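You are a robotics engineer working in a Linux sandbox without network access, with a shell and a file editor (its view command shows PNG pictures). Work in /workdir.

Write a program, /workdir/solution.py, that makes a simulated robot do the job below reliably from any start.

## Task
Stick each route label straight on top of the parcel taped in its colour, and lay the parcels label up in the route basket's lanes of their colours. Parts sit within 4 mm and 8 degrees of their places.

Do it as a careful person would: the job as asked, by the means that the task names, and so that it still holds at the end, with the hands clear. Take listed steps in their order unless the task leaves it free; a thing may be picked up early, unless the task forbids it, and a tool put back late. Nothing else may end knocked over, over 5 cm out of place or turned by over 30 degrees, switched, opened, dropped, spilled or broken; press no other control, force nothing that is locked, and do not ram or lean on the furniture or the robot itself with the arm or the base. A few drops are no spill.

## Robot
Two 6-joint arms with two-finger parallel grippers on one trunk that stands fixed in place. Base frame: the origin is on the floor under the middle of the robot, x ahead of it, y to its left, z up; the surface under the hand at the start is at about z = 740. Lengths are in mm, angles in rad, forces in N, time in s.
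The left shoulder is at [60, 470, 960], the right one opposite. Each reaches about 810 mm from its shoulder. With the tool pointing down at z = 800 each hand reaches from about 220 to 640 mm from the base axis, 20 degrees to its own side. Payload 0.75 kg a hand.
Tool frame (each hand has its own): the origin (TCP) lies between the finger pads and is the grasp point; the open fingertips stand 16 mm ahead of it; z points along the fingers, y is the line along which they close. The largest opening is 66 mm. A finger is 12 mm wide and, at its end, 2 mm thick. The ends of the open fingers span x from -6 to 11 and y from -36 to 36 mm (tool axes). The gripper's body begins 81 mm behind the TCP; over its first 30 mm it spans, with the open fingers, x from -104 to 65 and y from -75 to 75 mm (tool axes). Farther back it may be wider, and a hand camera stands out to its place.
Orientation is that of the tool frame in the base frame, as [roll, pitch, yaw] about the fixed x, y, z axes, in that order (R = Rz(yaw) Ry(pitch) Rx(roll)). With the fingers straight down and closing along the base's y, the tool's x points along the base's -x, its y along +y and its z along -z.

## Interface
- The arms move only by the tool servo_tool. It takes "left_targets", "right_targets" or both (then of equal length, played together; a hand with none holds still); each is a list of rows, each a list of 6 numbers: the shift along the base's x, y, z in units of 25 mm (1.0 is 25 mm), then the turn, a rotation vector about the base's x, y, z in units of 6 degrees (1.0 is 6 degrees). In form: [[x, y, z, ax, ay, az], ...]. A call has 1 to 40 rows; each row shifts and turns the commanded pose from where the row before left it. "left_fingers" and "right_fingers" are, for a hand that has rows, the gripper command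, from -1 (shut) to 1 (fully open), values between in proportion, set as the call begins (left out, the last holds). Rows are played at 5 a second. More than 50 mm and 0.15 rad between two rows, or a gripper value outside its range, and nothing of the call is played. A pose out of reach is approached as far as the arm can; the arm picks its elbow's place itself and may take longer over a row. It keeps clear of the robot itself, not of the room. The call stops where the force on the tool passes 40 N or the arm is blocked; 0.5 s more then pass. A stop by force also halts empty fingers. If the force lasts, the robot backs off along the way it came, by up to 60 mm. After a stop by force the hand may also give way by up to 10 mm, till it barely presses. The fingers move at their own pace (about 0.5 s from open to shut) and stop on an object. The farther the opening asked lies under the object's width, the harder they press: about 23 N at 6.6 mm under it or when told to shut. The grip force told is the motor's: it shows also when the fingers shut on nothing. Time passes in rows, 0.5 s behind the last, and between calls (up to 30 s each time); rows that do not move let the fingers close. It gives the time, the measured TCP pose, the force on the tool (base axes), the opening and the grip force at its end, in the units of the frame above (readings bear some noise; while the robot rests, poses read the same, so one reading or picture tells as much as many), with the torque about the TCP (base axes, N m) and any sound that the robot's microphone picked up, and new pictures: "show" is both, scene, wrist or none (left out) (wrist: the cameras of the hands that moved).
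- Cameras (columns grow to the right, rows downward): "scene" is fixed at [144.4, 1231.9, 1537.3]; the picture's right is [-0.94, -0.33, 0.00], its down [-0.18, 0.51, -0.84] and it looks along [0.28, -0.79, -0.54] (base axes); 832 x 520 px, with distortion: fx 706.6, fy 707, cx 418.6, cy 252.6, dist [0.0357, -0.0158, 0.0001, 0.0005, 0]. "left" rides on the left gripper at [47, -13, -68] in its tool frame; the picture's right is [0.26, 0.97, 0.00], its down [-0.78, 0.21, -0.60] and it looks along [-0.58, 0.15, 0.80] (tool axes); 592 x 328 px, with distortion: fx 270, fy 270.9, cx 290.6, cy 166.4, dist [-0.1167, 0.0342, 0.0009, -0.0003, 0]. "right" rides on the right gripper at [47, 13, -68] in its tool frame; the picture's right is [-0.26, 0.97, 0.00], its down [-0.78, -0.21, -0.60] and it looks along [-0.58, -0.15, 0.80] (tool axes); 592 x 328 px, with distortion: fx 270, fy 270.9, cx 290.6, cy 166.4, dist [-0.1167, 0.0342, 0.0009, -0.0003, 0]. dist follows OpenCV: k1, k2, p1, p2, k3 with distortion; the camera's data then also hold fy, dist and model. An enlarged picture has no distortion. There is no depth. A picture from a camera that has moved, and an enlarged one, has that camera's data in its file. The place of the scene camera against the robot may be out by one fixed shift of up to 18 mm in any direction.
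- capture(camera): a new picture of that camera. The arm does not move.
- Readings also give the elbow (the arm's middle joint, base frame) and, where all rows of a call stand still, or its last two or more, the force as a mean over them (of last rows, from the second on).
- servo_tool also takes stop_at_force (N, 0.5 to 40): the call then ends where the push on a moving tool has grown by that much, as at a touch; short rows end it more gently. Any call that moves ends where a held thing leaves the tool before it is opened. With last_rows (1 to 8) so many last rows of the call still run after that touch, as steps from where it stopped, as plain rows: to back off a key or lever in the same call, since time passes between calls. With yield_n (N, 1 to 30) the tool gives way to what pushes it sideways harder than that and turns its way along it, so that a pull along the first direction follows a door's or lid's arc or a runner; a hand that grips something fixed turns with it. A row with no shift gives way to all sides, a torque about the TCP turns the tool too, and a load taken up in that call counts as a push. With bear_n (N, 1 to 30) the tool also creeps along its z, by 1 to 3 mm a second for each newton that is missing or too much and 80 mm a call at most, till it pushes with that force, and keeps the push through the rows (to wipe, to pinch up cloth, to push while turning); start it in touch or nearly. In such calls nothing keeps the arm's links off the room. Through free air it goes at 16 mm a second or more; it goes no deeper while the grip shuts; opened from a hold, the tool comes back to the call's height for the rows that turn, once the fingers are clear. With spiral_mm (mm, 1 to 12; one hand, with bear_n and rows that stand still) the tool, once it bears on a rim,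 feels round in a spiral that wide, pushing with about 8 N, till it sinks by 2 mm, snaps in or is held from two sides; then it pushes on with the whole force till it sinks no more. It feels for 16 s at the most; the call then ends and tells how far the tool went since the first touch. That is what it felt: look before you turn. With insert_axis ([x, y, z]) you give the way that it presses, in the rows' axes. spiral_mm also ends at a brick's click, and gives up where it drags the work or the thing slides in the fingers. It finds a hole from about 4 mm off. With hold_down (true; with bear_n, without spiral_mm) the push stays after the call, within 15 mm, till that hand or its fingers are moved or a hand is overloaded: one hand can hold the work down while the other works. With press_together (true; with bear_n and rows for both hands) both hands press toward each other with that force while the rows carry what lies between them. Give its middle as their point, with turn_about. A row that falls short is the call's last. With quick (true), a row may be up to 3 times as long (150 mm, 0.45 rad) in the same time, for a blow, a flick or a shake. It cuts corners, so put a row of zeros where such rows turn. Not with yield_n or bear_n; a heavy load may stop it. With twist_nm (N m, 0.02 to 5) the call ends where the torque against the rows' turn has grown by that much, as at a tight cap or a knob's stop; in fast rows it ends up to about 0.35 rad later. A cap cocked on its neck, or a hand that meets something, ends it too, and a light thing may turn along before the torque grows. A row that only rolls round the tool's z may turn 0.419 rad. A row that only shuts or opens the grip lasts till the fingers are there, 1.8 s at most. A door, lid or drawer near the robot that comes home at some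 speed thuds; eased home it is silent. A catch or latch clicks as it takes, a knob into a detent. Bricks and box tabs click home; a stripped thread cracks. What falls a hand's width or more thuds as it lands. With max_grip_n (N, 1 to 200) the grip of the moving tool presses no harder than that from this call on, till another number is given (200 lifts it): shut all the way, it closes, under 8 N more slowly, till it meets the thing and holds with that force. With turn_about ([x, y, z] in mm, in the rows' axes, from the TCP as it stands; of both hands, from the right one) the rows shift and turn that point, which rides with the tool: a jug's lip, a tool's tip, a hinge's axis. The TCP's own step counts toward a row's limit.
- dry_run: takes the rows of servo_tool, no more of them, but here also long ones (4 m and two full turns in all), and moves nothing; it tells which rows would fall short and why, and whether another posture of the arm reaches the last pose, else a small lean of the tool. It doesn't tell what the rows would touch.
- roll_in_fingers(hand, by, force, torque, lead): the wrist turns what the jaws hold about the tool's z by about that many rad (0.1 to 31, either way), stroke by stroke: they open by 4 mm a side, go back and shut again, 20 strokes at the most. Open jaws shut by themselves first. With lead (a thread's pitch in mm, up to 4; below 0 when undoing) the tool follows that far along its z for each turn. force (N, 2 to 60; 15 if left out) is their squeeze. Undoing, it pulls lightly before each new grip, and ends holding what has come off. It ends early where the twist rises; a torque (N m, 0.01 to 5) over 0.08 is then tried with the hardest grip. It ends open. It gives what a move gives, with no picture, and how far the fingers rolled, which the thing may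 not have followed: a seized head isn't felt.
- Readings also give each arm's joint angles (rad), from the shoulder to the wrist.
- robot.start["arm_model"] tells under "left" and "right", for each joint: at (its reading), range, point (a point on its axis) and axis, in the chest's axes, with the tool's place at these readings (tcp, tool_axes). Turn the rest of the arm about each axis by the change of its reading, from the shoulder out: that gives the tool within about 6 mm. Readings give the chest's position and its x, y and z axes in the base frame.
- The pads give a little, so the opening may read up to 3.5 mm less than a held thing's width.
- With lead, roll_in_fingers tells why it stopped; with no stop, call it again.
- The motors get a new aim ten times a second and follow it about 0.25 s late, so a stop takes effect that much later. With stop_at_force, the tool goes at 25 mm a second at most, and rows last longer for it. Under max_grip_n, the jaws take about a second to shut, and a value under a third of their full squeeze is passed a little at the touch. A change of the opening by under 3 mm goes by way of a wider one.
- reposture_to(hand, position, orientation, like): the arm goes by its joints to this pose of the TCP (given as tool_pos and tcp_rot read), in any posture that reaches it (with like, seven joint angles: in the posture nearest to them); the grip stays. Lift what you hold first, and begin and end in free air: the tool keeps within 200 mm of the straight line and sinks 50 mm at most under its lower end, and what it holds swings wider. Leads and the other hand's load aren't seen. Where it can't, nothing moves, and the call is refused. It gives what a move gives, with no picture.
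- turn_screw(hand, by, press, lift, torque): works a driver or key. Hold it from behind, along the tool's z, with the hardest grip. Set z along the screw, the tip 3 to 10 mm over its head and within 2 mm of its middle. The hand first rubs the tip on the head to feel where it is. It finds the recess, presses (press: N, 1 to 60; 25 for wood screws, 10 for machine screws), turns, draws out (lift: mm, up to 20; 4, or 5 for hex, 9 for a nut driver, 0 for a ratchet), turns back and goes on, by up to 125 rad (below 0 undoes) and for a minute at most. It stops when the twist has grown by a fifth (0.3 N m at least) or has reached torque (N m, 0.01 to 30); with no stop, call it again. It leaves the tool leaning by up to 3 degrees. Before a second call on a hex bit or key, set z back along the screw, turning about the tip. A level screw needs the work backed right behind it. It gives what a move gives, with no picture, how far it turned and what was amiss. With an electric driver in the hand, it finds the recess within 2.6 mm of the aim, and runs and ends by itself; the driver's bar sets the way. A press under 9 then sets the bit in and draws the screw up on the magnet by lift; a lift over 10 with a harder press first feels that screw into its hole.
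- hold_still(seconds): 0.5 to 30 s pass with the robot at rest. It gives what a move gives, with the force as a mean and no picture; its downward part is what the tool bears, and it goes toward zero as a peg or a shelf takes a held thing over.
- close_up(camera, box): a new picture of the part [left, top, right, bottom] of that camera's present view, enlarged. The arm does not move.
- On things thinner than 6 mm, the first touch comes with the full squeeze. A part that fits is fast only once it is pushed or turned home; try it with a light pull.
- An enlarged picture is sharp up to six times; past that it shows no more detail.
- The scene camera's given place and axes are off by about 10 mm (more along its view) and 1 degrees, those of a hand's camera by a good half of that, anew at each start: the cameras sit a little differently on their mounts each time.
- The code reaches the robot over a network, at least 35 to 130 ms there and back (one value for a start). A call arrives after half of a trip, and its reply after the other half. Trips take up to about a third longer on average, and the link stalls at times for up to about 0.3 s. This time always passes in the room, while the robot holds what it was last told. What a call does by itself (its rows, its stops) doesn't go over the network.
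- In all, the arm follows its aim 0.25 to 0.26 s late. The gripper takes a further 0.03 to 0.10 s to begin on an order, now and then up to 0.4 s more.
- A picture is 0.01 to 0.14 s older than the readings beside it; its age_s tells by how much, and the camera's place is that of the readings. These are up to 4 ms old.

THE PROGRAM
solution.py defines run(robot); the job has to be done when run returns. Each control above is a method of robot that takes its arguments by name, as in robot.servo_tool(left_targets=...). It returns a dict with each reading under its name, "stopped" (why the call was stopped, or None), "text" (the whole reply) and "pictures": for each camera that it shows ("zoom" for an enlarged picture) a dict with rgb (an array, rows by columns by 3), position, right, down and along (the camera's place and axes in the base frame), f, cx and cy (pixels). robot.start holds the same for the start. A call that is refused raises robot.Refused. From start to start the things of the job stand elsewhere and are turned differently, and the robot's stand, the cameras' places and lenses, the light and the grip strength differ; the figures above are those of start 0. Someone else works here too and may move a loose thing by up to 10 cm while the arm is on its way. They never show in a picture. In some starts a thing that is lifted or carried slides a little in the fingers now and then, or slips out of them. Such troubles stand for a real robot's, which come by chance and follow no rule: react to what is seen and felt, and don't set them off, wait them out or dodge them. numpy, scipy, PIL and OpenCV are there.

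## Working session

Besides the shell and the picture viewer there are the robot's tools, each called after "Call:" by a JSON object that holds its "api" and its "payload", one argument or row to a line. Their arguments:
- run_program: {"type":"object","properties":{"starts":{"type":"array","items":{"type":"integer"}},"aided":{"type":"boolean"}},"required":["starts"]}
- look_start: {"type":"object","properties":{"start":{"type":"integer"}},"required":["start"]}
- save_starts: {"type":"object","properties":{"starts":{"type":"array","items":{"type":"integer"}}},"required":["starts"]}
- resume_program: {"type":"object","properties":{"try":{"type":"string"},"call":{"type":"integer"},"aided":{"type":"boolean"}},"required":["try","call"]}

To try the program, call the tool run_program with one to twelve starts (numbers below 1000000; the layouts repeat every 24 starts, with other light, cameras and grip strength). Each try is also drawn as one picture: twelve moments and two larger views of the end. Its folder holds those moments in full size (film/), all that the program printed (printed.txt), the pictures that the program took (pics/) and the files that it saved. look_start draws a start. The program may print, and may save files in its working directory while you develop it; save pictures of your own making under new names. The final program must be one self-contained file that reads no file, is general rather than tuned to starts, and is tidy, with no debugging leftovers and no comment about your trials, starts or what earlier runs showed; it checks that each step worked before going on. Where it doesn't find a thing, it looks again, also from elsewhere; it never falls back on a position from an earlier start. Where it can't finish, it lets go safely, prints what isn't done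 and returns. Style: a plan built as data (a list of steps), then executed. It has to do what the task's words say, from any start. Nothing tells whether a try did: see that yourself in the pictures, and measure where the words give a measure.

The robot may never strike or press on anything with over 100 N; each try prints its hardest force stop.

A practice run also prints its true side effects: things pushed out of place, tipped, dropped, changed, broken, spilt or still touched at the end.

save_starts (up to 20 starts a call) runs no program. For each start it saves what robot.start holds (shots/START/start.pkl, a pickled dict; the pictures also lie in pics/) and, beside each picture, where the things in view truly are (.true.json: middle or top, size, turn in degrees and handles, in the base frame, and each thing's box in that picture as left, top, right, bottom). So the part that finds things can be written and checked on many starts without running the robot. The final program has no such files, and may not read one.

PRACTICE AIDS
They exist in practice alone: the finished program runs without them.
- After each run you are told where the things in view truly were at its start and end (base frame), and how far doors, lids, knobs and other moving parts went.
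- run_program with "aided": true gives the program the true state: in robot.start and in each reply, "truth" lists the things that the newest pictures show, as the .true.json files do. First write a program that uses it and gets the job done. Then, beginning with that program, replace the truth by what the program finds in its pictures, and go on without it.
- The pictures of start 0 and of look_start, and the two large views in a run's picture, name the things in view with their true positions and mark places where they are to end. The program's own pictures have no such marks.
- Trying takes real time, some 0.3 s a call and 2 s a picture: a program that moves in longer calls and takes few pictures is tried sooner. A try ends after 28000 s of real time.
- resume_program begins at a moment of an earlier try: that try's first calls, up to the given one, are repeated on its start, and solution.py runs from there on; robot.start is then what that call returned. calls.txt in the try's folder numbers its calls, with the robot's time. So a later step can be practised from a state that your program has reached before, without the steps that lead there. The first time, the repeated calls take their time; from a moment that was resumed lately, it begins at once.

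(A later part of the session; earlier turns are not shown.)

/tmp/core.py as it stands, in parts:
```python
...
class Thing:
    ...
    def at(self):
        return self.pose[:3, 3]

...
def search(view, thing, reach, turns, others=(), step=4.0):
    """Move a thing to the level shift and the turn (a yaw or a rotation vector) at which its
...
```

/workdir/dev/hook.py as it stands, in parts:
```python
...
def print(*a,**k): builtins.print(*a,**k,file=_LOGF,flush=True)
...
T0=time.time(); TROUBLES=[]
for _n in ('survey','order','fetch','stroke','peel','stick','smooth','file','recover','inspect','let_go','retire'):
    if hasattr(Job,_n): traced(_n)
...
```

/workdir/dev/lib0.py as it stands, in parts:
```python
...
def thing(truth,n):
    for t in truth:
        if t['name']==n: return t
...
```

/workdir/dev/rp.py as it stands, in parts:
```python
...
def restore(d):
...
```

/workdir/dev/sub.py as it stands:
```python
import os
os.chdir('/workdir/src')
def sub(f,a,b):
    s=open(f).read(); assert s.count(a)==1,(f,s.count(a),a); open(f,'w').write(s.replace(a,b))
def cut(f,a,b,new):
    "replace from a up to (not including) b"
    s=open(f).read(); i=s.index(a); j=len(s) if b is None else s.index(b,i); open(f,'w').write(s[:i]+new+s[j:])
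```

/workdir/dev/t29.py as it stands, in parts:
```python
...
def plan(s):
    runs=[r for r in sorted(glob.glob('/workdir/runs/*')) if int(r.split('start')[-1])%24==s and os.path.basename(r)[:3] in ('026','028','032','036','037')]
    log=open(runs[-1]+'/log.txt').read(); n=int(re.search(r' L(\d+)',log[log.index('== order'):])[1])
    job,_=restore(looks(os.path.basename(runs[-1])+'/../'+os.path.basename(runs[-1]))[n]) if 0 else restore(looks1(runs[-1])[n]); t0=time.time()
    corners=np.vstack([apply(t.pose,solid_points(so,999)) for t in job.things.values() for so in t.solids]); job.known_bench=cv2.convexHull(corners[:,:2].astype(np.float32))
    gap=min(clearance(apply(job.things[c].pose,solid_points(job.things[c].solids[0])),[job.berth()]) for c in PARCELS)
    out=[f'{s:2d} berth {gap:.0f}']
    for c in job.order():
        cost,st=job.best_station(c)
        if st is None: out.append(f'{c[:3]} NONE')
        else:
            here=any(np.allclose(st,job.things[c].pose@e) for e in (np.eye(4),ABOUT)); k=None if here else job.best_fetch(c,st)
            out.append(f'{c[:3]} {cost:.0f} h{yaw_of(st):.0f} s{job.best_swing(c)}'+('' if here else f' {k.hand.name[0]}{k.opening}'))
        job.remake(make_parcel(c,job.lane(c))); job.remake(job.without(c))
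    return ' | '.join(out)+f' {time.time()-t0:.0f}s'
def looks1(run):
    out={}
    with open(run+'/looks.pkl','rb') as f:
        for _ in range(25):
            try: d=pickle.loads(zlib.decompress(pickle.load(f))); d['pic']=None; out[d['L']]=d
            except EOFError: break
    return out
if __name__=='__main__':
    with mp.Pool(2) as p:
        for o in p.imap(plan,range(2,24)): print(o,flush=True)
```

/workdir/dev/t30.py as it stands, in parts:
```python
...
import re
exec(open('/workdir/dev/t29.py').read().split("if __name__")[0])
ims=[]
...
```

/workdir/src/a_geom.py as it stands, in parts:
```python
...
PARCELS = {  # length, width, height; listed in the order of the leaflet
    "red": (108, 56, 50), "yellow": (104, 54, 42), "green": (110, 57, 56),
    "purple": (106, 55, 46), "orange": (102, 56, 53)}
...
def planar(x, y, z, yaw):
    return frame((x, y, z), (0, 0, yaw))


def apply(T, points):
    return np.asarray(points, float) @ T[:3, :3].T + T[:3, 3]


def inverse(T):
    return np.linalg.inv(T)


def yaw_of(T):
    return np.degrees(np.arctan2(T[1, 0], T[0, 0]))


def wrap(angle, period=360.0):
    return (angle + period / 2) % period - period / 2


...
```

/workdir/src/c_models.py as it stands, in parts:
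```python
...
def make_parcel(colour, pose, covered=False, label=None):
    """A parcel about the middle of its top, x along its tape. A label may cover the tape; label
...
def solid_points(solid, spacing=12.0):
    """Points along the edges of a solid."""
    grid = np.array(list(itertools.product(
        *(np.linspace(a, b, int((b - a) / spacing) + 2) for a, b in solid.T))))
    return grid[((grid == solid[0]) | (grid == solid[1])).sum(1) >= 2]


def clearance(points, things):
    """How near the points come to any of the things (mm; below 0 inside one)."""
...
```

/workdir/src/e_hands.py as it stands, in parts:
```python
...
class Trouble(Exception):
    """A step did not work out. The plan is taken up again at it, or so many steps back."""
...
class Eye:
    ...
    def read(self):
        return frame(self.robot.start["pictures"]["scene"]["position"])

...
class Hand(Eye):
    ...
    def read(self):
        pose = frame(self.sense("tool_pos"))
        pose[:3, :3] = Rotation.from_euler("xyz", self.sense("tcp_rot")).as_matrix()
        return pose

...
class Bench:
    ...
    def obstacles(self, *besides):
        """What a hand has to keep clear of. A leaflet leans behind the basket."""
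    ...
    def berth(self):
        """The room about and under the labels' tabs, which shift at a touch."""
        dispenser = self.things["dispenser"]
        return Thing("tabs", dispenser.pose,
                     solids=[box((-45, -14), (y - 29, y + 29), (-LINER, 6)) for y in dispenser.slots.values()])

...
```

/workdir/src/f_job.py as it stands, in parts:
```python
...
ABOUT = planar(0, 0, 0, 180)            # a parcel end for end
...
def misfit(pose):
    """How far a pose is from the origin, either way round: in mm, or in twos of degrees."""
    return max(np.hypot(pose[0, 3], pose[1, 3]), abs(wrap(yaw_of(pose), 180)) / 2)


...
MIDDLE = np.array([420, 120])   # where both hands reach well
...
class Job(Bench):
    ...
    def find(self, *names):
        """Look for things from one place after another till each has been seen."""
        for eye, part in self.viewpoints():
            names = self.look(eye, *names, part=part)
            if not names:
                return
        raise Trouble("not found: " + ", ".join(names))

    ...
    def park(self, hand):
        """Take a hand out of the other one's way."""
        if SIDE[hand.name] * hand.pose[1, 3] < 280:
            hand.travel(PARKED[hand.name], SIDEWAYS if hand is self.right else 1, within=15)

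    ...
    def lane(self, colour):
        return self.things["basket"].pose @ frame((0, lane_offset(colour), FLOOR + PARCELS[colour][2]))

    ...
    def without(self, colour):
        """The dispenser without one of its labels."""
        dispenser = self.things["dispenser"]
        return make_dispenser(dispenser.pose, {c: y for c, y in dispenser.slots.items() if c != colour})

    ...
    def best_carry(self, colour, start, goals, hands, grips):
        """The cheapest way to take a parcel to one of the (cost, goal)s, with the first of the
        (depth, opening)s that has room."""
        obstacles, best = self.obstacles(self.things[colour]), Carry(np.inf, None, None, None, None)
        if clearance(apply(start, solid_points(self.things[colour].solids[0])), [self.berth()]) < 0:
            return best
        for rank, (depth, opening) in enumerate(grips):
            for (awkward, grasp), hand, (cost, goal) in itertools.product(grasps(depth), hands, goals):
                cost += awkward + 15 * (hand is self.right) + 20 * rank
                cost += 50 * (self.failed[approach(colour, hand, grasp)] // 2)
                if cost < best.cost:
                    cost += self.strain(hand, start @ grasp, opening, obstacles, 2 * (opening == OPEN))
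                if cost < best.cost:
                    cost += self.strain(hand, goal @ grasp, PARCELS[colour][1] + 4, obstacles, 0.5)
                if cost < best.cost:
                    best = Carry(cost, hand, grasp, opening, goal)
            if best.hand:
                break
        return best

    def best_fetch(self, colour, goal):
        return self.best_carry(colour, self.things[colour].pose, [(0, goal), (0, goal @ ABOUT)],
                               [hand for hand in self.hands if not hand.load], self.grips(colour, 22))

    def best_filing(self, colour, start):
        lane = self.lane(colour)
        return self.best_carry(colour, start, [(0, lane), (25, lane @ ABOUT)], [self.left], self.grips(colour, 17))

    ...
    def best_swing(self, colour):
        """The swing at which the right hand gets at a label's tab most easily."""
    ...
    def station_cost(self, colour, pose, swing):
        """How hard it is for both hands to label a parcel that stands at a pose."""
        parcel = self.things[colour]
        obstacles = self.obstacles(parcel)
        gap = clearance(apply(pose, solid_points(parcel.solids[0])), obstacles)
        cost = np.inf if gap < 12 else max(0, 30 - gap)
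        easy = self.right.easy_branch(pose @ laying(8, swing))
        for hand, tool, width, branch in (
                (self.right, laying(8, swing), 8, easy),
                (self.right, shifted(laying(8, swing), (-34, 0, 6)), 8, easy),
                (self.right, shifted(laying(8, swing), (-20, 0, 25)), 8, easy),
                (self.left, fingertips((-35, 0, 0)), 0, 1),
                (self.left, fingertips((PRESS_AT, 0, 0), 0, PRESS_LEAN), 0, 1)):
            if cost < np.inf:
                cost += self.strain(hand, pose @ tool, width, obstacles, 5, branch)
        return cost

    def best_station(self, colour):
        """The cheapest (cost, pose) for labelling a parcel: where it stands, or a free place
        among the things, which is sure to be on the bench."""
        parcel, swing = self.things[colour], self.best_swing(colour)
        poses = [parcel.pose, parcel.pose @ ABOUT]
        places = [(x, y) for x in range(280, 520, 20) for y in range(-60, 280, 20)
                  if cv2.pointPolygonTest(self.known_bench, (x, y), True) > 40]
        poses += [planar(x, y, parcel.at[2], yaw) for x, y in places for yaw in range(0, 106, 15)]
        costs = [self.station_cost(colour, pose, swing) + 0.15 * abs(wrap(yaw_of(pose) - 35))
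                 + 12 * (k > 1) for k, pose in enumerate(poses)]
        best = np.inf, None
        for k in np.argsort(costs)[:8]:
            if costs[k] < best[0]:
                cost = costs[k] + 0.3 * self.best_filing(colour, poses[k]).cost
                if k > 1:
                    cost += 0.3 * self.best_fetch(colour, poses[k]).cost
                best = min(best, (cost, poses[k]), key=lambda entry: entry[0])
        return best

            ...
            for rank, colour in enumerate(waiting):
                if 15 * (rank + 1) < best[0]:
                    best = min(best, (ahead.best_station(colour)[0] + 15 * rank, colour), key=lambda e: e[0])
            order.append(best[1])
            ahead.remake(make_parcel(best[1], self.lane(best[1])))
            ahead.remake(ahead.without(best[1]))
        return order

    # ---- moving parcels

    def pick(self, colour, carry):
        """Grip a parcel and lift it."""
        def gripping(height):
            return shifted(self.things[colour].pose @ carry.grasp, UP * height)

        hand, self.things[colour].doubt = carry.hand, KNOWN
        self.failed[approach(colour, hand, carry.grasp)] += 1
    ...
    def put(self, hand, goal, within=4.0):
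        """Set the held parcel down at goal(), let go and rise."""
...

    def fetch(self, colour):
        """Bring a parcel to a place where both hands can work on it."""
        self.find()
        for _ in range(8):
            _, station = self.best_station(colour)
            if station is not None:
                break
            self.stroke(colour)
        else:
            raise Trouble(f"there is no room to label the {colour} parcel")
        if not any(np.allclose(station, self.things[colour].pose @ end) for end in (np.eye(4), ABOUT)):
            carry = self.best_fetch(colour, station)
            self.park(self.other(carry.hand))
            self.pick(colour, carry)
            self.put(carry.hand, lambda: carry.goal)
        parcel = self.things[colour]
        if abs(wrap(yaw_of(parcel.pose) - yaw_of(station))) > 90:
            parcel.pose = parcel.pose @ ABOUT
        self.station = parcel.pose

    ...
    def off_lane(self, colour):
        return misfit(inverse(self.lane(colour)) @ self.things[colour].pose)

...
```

View /workdir/tmp/a.png

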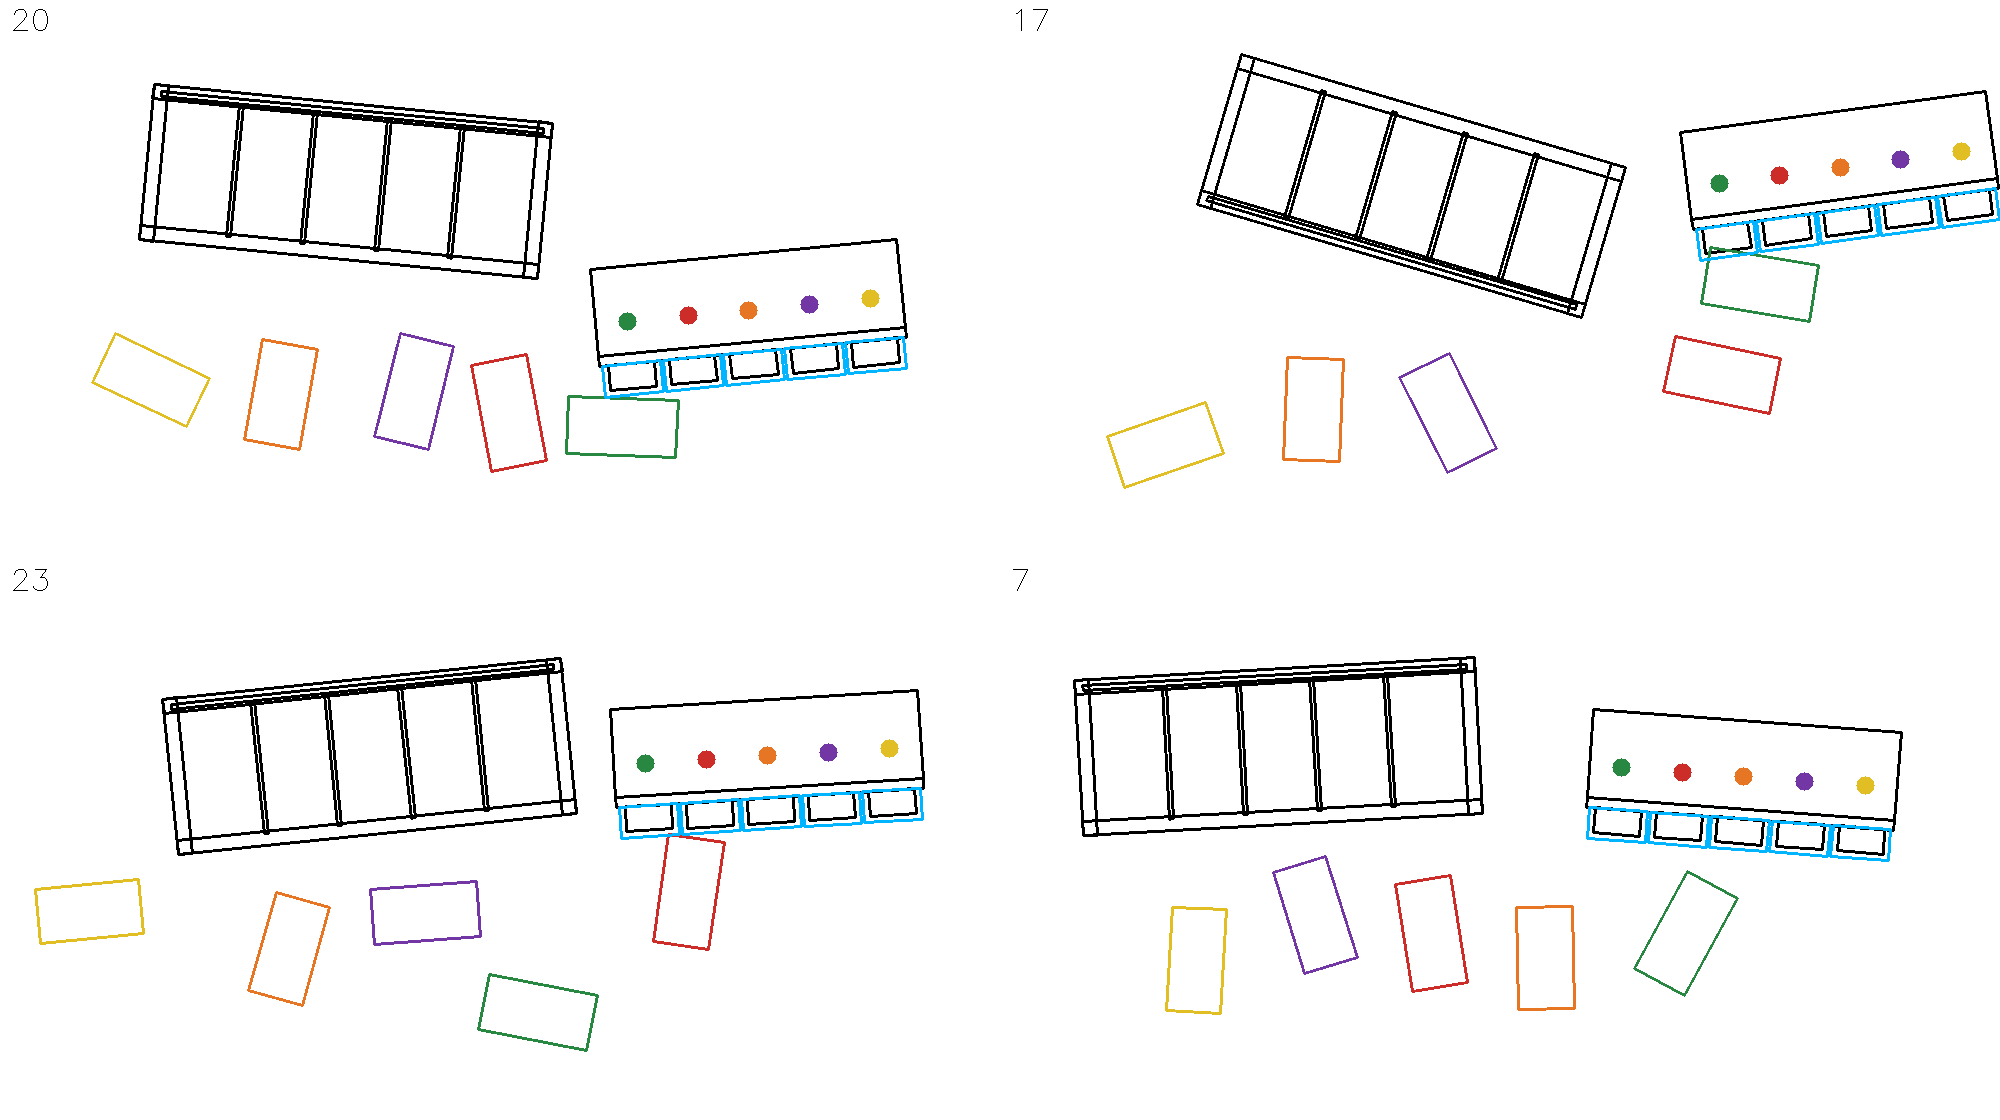

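```bash
cd /workdir; cat > /tmp/e.py <<'E'
exec(open('/workdir/dev/sub.py').read())
cut('f_job.py','    def best_station(self, colour):','    # ---- moving parcels','''    def stations(self, colour):
        """The eight cheapest (cost, pose)s for labelling a parcel: where it stands, or a free
        place among the things, which is sure to be on the bench."""
        parcel, swing, later = self.things[colour], self.best_swing(colour), self.after(self.without(colour))
        places = [(x, y) for x in range(280, 520, 20) for y in range(-60, 280, 20)
                  if cv2.pointPolygonTest(self.known_bench, (x, y), True) > 40]
        poses = [parcel.pose, parcel.pose @ ABOUT]
        poses += [planar(x, y, parcel.at[2], yaw) for x, y in places for yaw in range(0, 106, 15)]
        costs = [later.station_cost(colour, pose, swing) + 0.15 * abs(wrap(yaw_of(pose) - 35))
                 + 12 * (k > 1) for k, pose in enumerate(poses)]
        return [(costs[k], poses[k]) for k in np.argsort(costs)[:8] if costs[k] < np.inf]

    def best_station(self, colour, stations):
        """The cheapest of the stations, with the ways there and on to the lane counted in."""
        best, later = (np.inf, None), self.after(self.without(colour))
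        for cost, pose in stations:
            if cost < best[0]:
                cost += 0.3 * later.best_filing(colour, pose).cost
                if not self.stands_at(colour, pose):
                    cost += 0.3 * self.best_fetch(colour, pose).cost
                best = min(best, (cost, pose), key=lambda entry: entry[0])
        return best

    def stands_at(self, colour, pose):
        return misfit(inverse(pose) @ self.things[colour].pose) < 0.1

    def after(self, *things):
        """The job as it will stand once these things have changed."""
        later = copy.copy(self)
        later.things = {**self.things, **{thing.name: thing for thing in things}}
        return later

    def order(self):
        """The colours, low parcels first, so that the fingers have room beside those in the
        lanes, but each only once there is room to label it."""
        ahead, order = self, []
        while len(order) < len(PARCELS):
            waiting = sorted((c for c in PARCELS if c not in order), key=lambda c: PARCELS[c][2])
            least, chosen = np.inf, waiting[0]
            for rank, colour in enumerate(waiting):
                if 15 * (rank + 1) < least:
                    cost = ahead.best_station(colour, ahead.stations(colour))[0] + 15 * rank
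                    least, chosen = min((least, chosen), (cost, colour), key=lambda entry: entry[0])
            order.append(chosen)
            ahead = ahead.after(make_parcel(chosen, self.lane(chosen)), ahead.without(chosen))
        return order

''')
sub('f_job.py','''        if clearance(apply(start, solid_points(self.things[colour].solids[0])), [self.berth()]) < 0:
            return best
''','''        corners = solid_points(self.things[colour].solids[0])
        if any(clearance(apply(pose, corners), [self.berth()]) < 0 for pose in (start, goals[0][1])):
            return best
''')
cut('f_job.py','    def fetch(self, colour):','        parcel = self.things[colour]\n        if abs(wrap(yaw_of(parcel.pose)','''    def shift(self, colour, carry):
        self.park(self.other(carry.hand))
        self.pick(colour, carry)
        self.put(carry.hand, lambda: carry.goal)

    def make_room(self, colour):
        """Lay the other parcel that is most in the way in its lane, till its turn comes."""
        others = [c for c in PARCELS if c != colour and self.off_lane(c) > 20]
        for other in sorted(others, key=lambda c: np.linalg.norm(self.things[c].at[:2] - MIDDLE)):
            carry = self.best_filing(other, self.things[other].pose)
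            if carry.hand:
                return self.shift(other, carry)
        raise Trouble(f"there is no room to label the {colour} parcel")

    def fetch(self, colour):
        """Bring a parcel to a place where both hands can work on it."""
        self.find()
        for _ in range(8):
            stations = self.stations(colour)
            _, station = self.best_station(colour, stations)
            if station is not None:
                break
            (self.stroke if stations else self.make_room)(colour)
        else:
            raise Trouble(f"the {colour} parcel cannot be brought to where both hands reach")
        if not self.stands_at(colour, station):
            self.shift(colour, self.best_fetch(colour, station))
''')
sub('../dev/t29.py','cost,st=job.best_station(c)','ss=job.stations(c); cost,st=job.best_station(c,ss)')
sub('../dev/t29.py',"out.append(f'{c[:3]} NONE')","out.append(f'{c[:3]} NONE{len(ss)}')")
sub('../dev/t29.py',"f'{c[:3]} {cost:.0f} h","f'{c[:3]} n{len(ss)} {cost:.0f} h")
sub('../dev/t29.py',"range(2,24)","list(map(int,sys.argv[1:]))")
sub('../dev/hook.py',"'stroke',","'stroke','make_room',")
E
python3 /tmp/e.py; dev/b.sh x5; OMP_NUM_THREADS=1 timeout 575 python3 dev/t29.py 20 17 23 5 15 1 3 16 10 7
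```

```text
1978 lines
20 berth 2 | yel NONE0 | pur NONE0 | red n5 29 h30 s0 l66 | ora n8 28 h30 s0 l66 | gre n8 8 h88 s0 23s
17 berth -11 | pur n8 20 h90 s0 l66 | yel n8 23 h105 s-10 l66 | red n8 28 h90 s0 l66 | ora n8 22 h75 s0 l66 | gre NONE8 23s
23 berth -1 | yel n8 28 h30 s0 l66 | pur n8 18 h30 s0 l66 | ora n8 21 h30 s0 l66 | gre n8 13 h30 s0 l66 | red n8 22 h30 s0 l66 24s
 5 berth 9 | red n7 22 h30 s0 l66 | yel n6 40 h15 s10 l66 | pur n5 29 h30 s-10 l66 | ora n8 22 h30 s0 l66 | gre n8 16 h30 s0 l66 22s
15 berth 10 | red n8 17 h30 s10 l66 | yel n8 16 h45 s0 l66 | pur n8 16 h45 s0 l66 | ora n8 15 h45 s0 l66 | gre n8 16 h60 s20 l66 12s
 1 berth 10 | red n8 14 h45 s0 l66 | yel n8 16 h45 s0 l66 | pur n8 15 h45 s0 l66 | ora n8 14 h45 s0 l66 | gre n8 13 h30 s0 l66 17s
 3 berth 16 | red n8 22 h30 s0 l66 | yel n8 22 h30 s0 l66 | pur n8 21 h30 s0 l66 | ora n8 13 h30 s0 l66 | gre n8 28 h30 s0 r66 22s
16 berth 72 | red n8 12 h99 s0 | yel n8 14 h30 s0 l66 | pur n8 14 h30 s0 l66 | ora n8 15 h30 s0 l66 | gre NONE8 20s
10 berth 125 | pur n4 30 h90 s0 l66 | ora n8 30 h90 s0 l66 | gre n8 16 h60 s30 l66 | yel n8 22 h90 s0 l66 | red n8 23 h75 s10 r66 35s
 7 berth 26 | ora n8 14 h30 s0 l66 | yel n8 13 h30 s0 l66 | pur n8 13 h30 s0 l66 | red n8 13 h30 s0 l66 | gre n8 17 h30 s0 l66 21s
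```

```bash
cd /workdir; cat > /tmp/t.py <<'E'
import re
exec(open('/workdir/dev/t29.py').read().split("if __name__")[0])
run='/workdir/runs/037_start20'
log=open(run+'/log.txt').read(); n=int(re.search(r' L(\d+)',log[log.index('== order'):])[1])
job,_=restore(looks1(run)[n]); print(log[:1500])
for c in ('green','red','purple'):
    later=job.after(job.without(c)); p=job.things[c]
    print(c,[(t.name,round(clearance(apply(p.pose,solid_points(p.solids[0])),[t]))) for t in later.obstacles(p)])
    print([later.station_cost(c,p.pose@e,job.best_swing(c)) for e in (np.eye(4),ABOUT)],later.best_filing(c,p.pose)[:4:3],job.best_filing(c,p.pose)[:4:3], [(round(a),b[:2,3],yaw_of(b)) for a,b in job.stations(c)])
E
python3 /tmp/t.py
```

```text
== survey t 0.0 c 0 wall 0
 L1 c3 scene missed ['basket', 'dispenser', 'green', 'purple'] err [-0.2 -1.   1.9  0.1  0.  -0. ] red:57/63~0.90 yel:48/74~0.62 ora:44/66~0.59
 L2 c8 scene missed [] err [-1.  -4.1  8.4  0.2  0.1 -0.2] red:114/119~0.95 ora:62/94~0.51 bas:113/114~0.90 dis:268/268~1.00 gre:136/137~0.96 pur:108/112~0.89
 L3 c10 left missed [] err [ 0.   0.  -0.6 -3.1  0.  -0.4] yel:15/15~1.00 bas:360/360~1.00
 map-truth red(-1,0,0.0) yel(1,2,-1.5) ora(1,-1,-0.6) bas(1,0,-0.6) dis(-1,1,-0.5) gre(-1,1,-0.2) pur(-0,-0,0.3)
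== order t 20.3 c 10 wall 50
['green', 'yellow', 'red', 'purple', 'orange']
== fetch green t 20.3 c 10 wall 179
 L4 c11 scene missed [] err [-9.3 18.9 11.   0.2  0.2 -0.1] red:111/119~0.92 yel:78/119~0.59 bas:329/361~0.84 dis:267/268~0.99 gre:133/138~0.88 pur:101/112~0.76
== peel green t 20.3 c 11 wall 214
 L5 c16 right missed [] err [ 10.6 -10.3 -11.    0.7   4.9  -1.9] dis:138/146~0.99 gre:59/59~1.00
 L6 c18 right missed [] err [ 11.2 -11.6 -12.    0.5   4.8  -2. ] dis:125/133~0.99 gre:47/48~0.98
 L7 c20 right missed [] err [ 11.5 -12.  -11.6   0.7   4.9  -1.9] dis:105/105~1.00 gre:33/33~1.00
== stick green t 67.7 c 23 wall 244
      [split] right 25 [1.328, 0.553, 0.0, 1.41, 2.04, -1.077, 0.143]
      [split] right 26 [1.14, 0.374, 0.0, 1.714, 1.515, -0.325, 0.051]
 L8 c30 right missed [] err [11.3 -5.7  9.2  2.   2.9 -2.2] ora:25/39~0.64 bas:88/89~0.99 gre:101/103~0.98 pur:46/51~0.90
 L9 c33 left missed [] err [-0.8 -2.4  5.8 -2.7  0.   1.7] red:91
green [('robot', 94), ('red', 20), ('yellow', 359), ('orange', 255), ('basket', 122), ('dispenser', 25), ('purple', 123), ('leaflet', 295), ('tabs', 9)]Traceback (most recent call last):
  File "/tmp/t.py", line 9, in <module>
    print([later.station_cost(c,p.pose@e,job.best_swing(c)) for e in (np.eye(4),ABOUT)],later.best_filing(c,p.pose)[:4:3],job.best_filing(c,p.pose)[:4:3], [(round(a),b[:2,3],yaw_of(b)) for a,b in job.stations(c)])
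                                                                                                                                                                                                    ~~~~~~~~~~~~^^^
  File "<string>", line 257, in stations
cv2.error: OpenCV(4.12.0) /io/opencv/modules/imgproc/src/geometry.cpp:105: error: (-215:Assertion failed) total >= 0 && (depth == CV_32S || depth == CV_32F) in function 'pointPolygonTest'
```

```bash
cd /workdir; cat > /tmp/e.py <<'E'
exec(open('/workdir/dev/sub.py').read())
sub('f_job.py','''        cost = np.inf if gap < 12 else max(0, 30 - gap)
''','''        cost = 0 if self.stands_at(colour, pose) else np.inf if gap < 12 else 12 + max(0, 30 - gap)
''')
sub('f_job.py','''        costs = [later.station_cost(colour, pose, swing) + 0.15 * abs(wrap(yaw_of(pose) - 35))
                 + 12 * (k > 1) for k, pose in enumerate(poses)]
''','''        costs = [later.station_cost(colour, pose, swing) + 0.15 * abs(wrap(yaw_of(pose) - 35)) for pose in poses]
''')
E
python3 /tmp/e.py; dev/b.sh x5; OMP_NUM_THREADS=1 timeout 575 python3 dev/t29.py 20 23 5 15
```

```text
1977 lines
20 berth 2 | gre n1 13 h88 s0 | red n8 16 h45 s0 l66 | yel n8 20 h30 s0 l66 | pur n8 14 h45 s0 l66 | ora n8 16 h45 s0 l66 28s
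23 berth -1 | yel n8 28 h30 s0 l66 | pur n8 18 h30 s0 l66 | ora n8 21 h30 s0 l66 | gre n8 13 h30 s0 l66 | red n8 22 h30 s0 l66 30s
 5 berth 9 | red n7 22 h30 s0 l66 | yel n6 40 h15 s10 l66 | pur n5 29 h30 s-10 l66 | ora n8 22 h30 s0 l66 | gre n8 16 h30 s0 l66 27s
15 berth 10 | red n8 17 h30 s10 l66 | yel n8 16 h45 s0 l66 | pur n8 16 h45 s0 l66 | ora n8 15 h45 s0 l66 | gre n8 16 h60 s20 l66 14s
```

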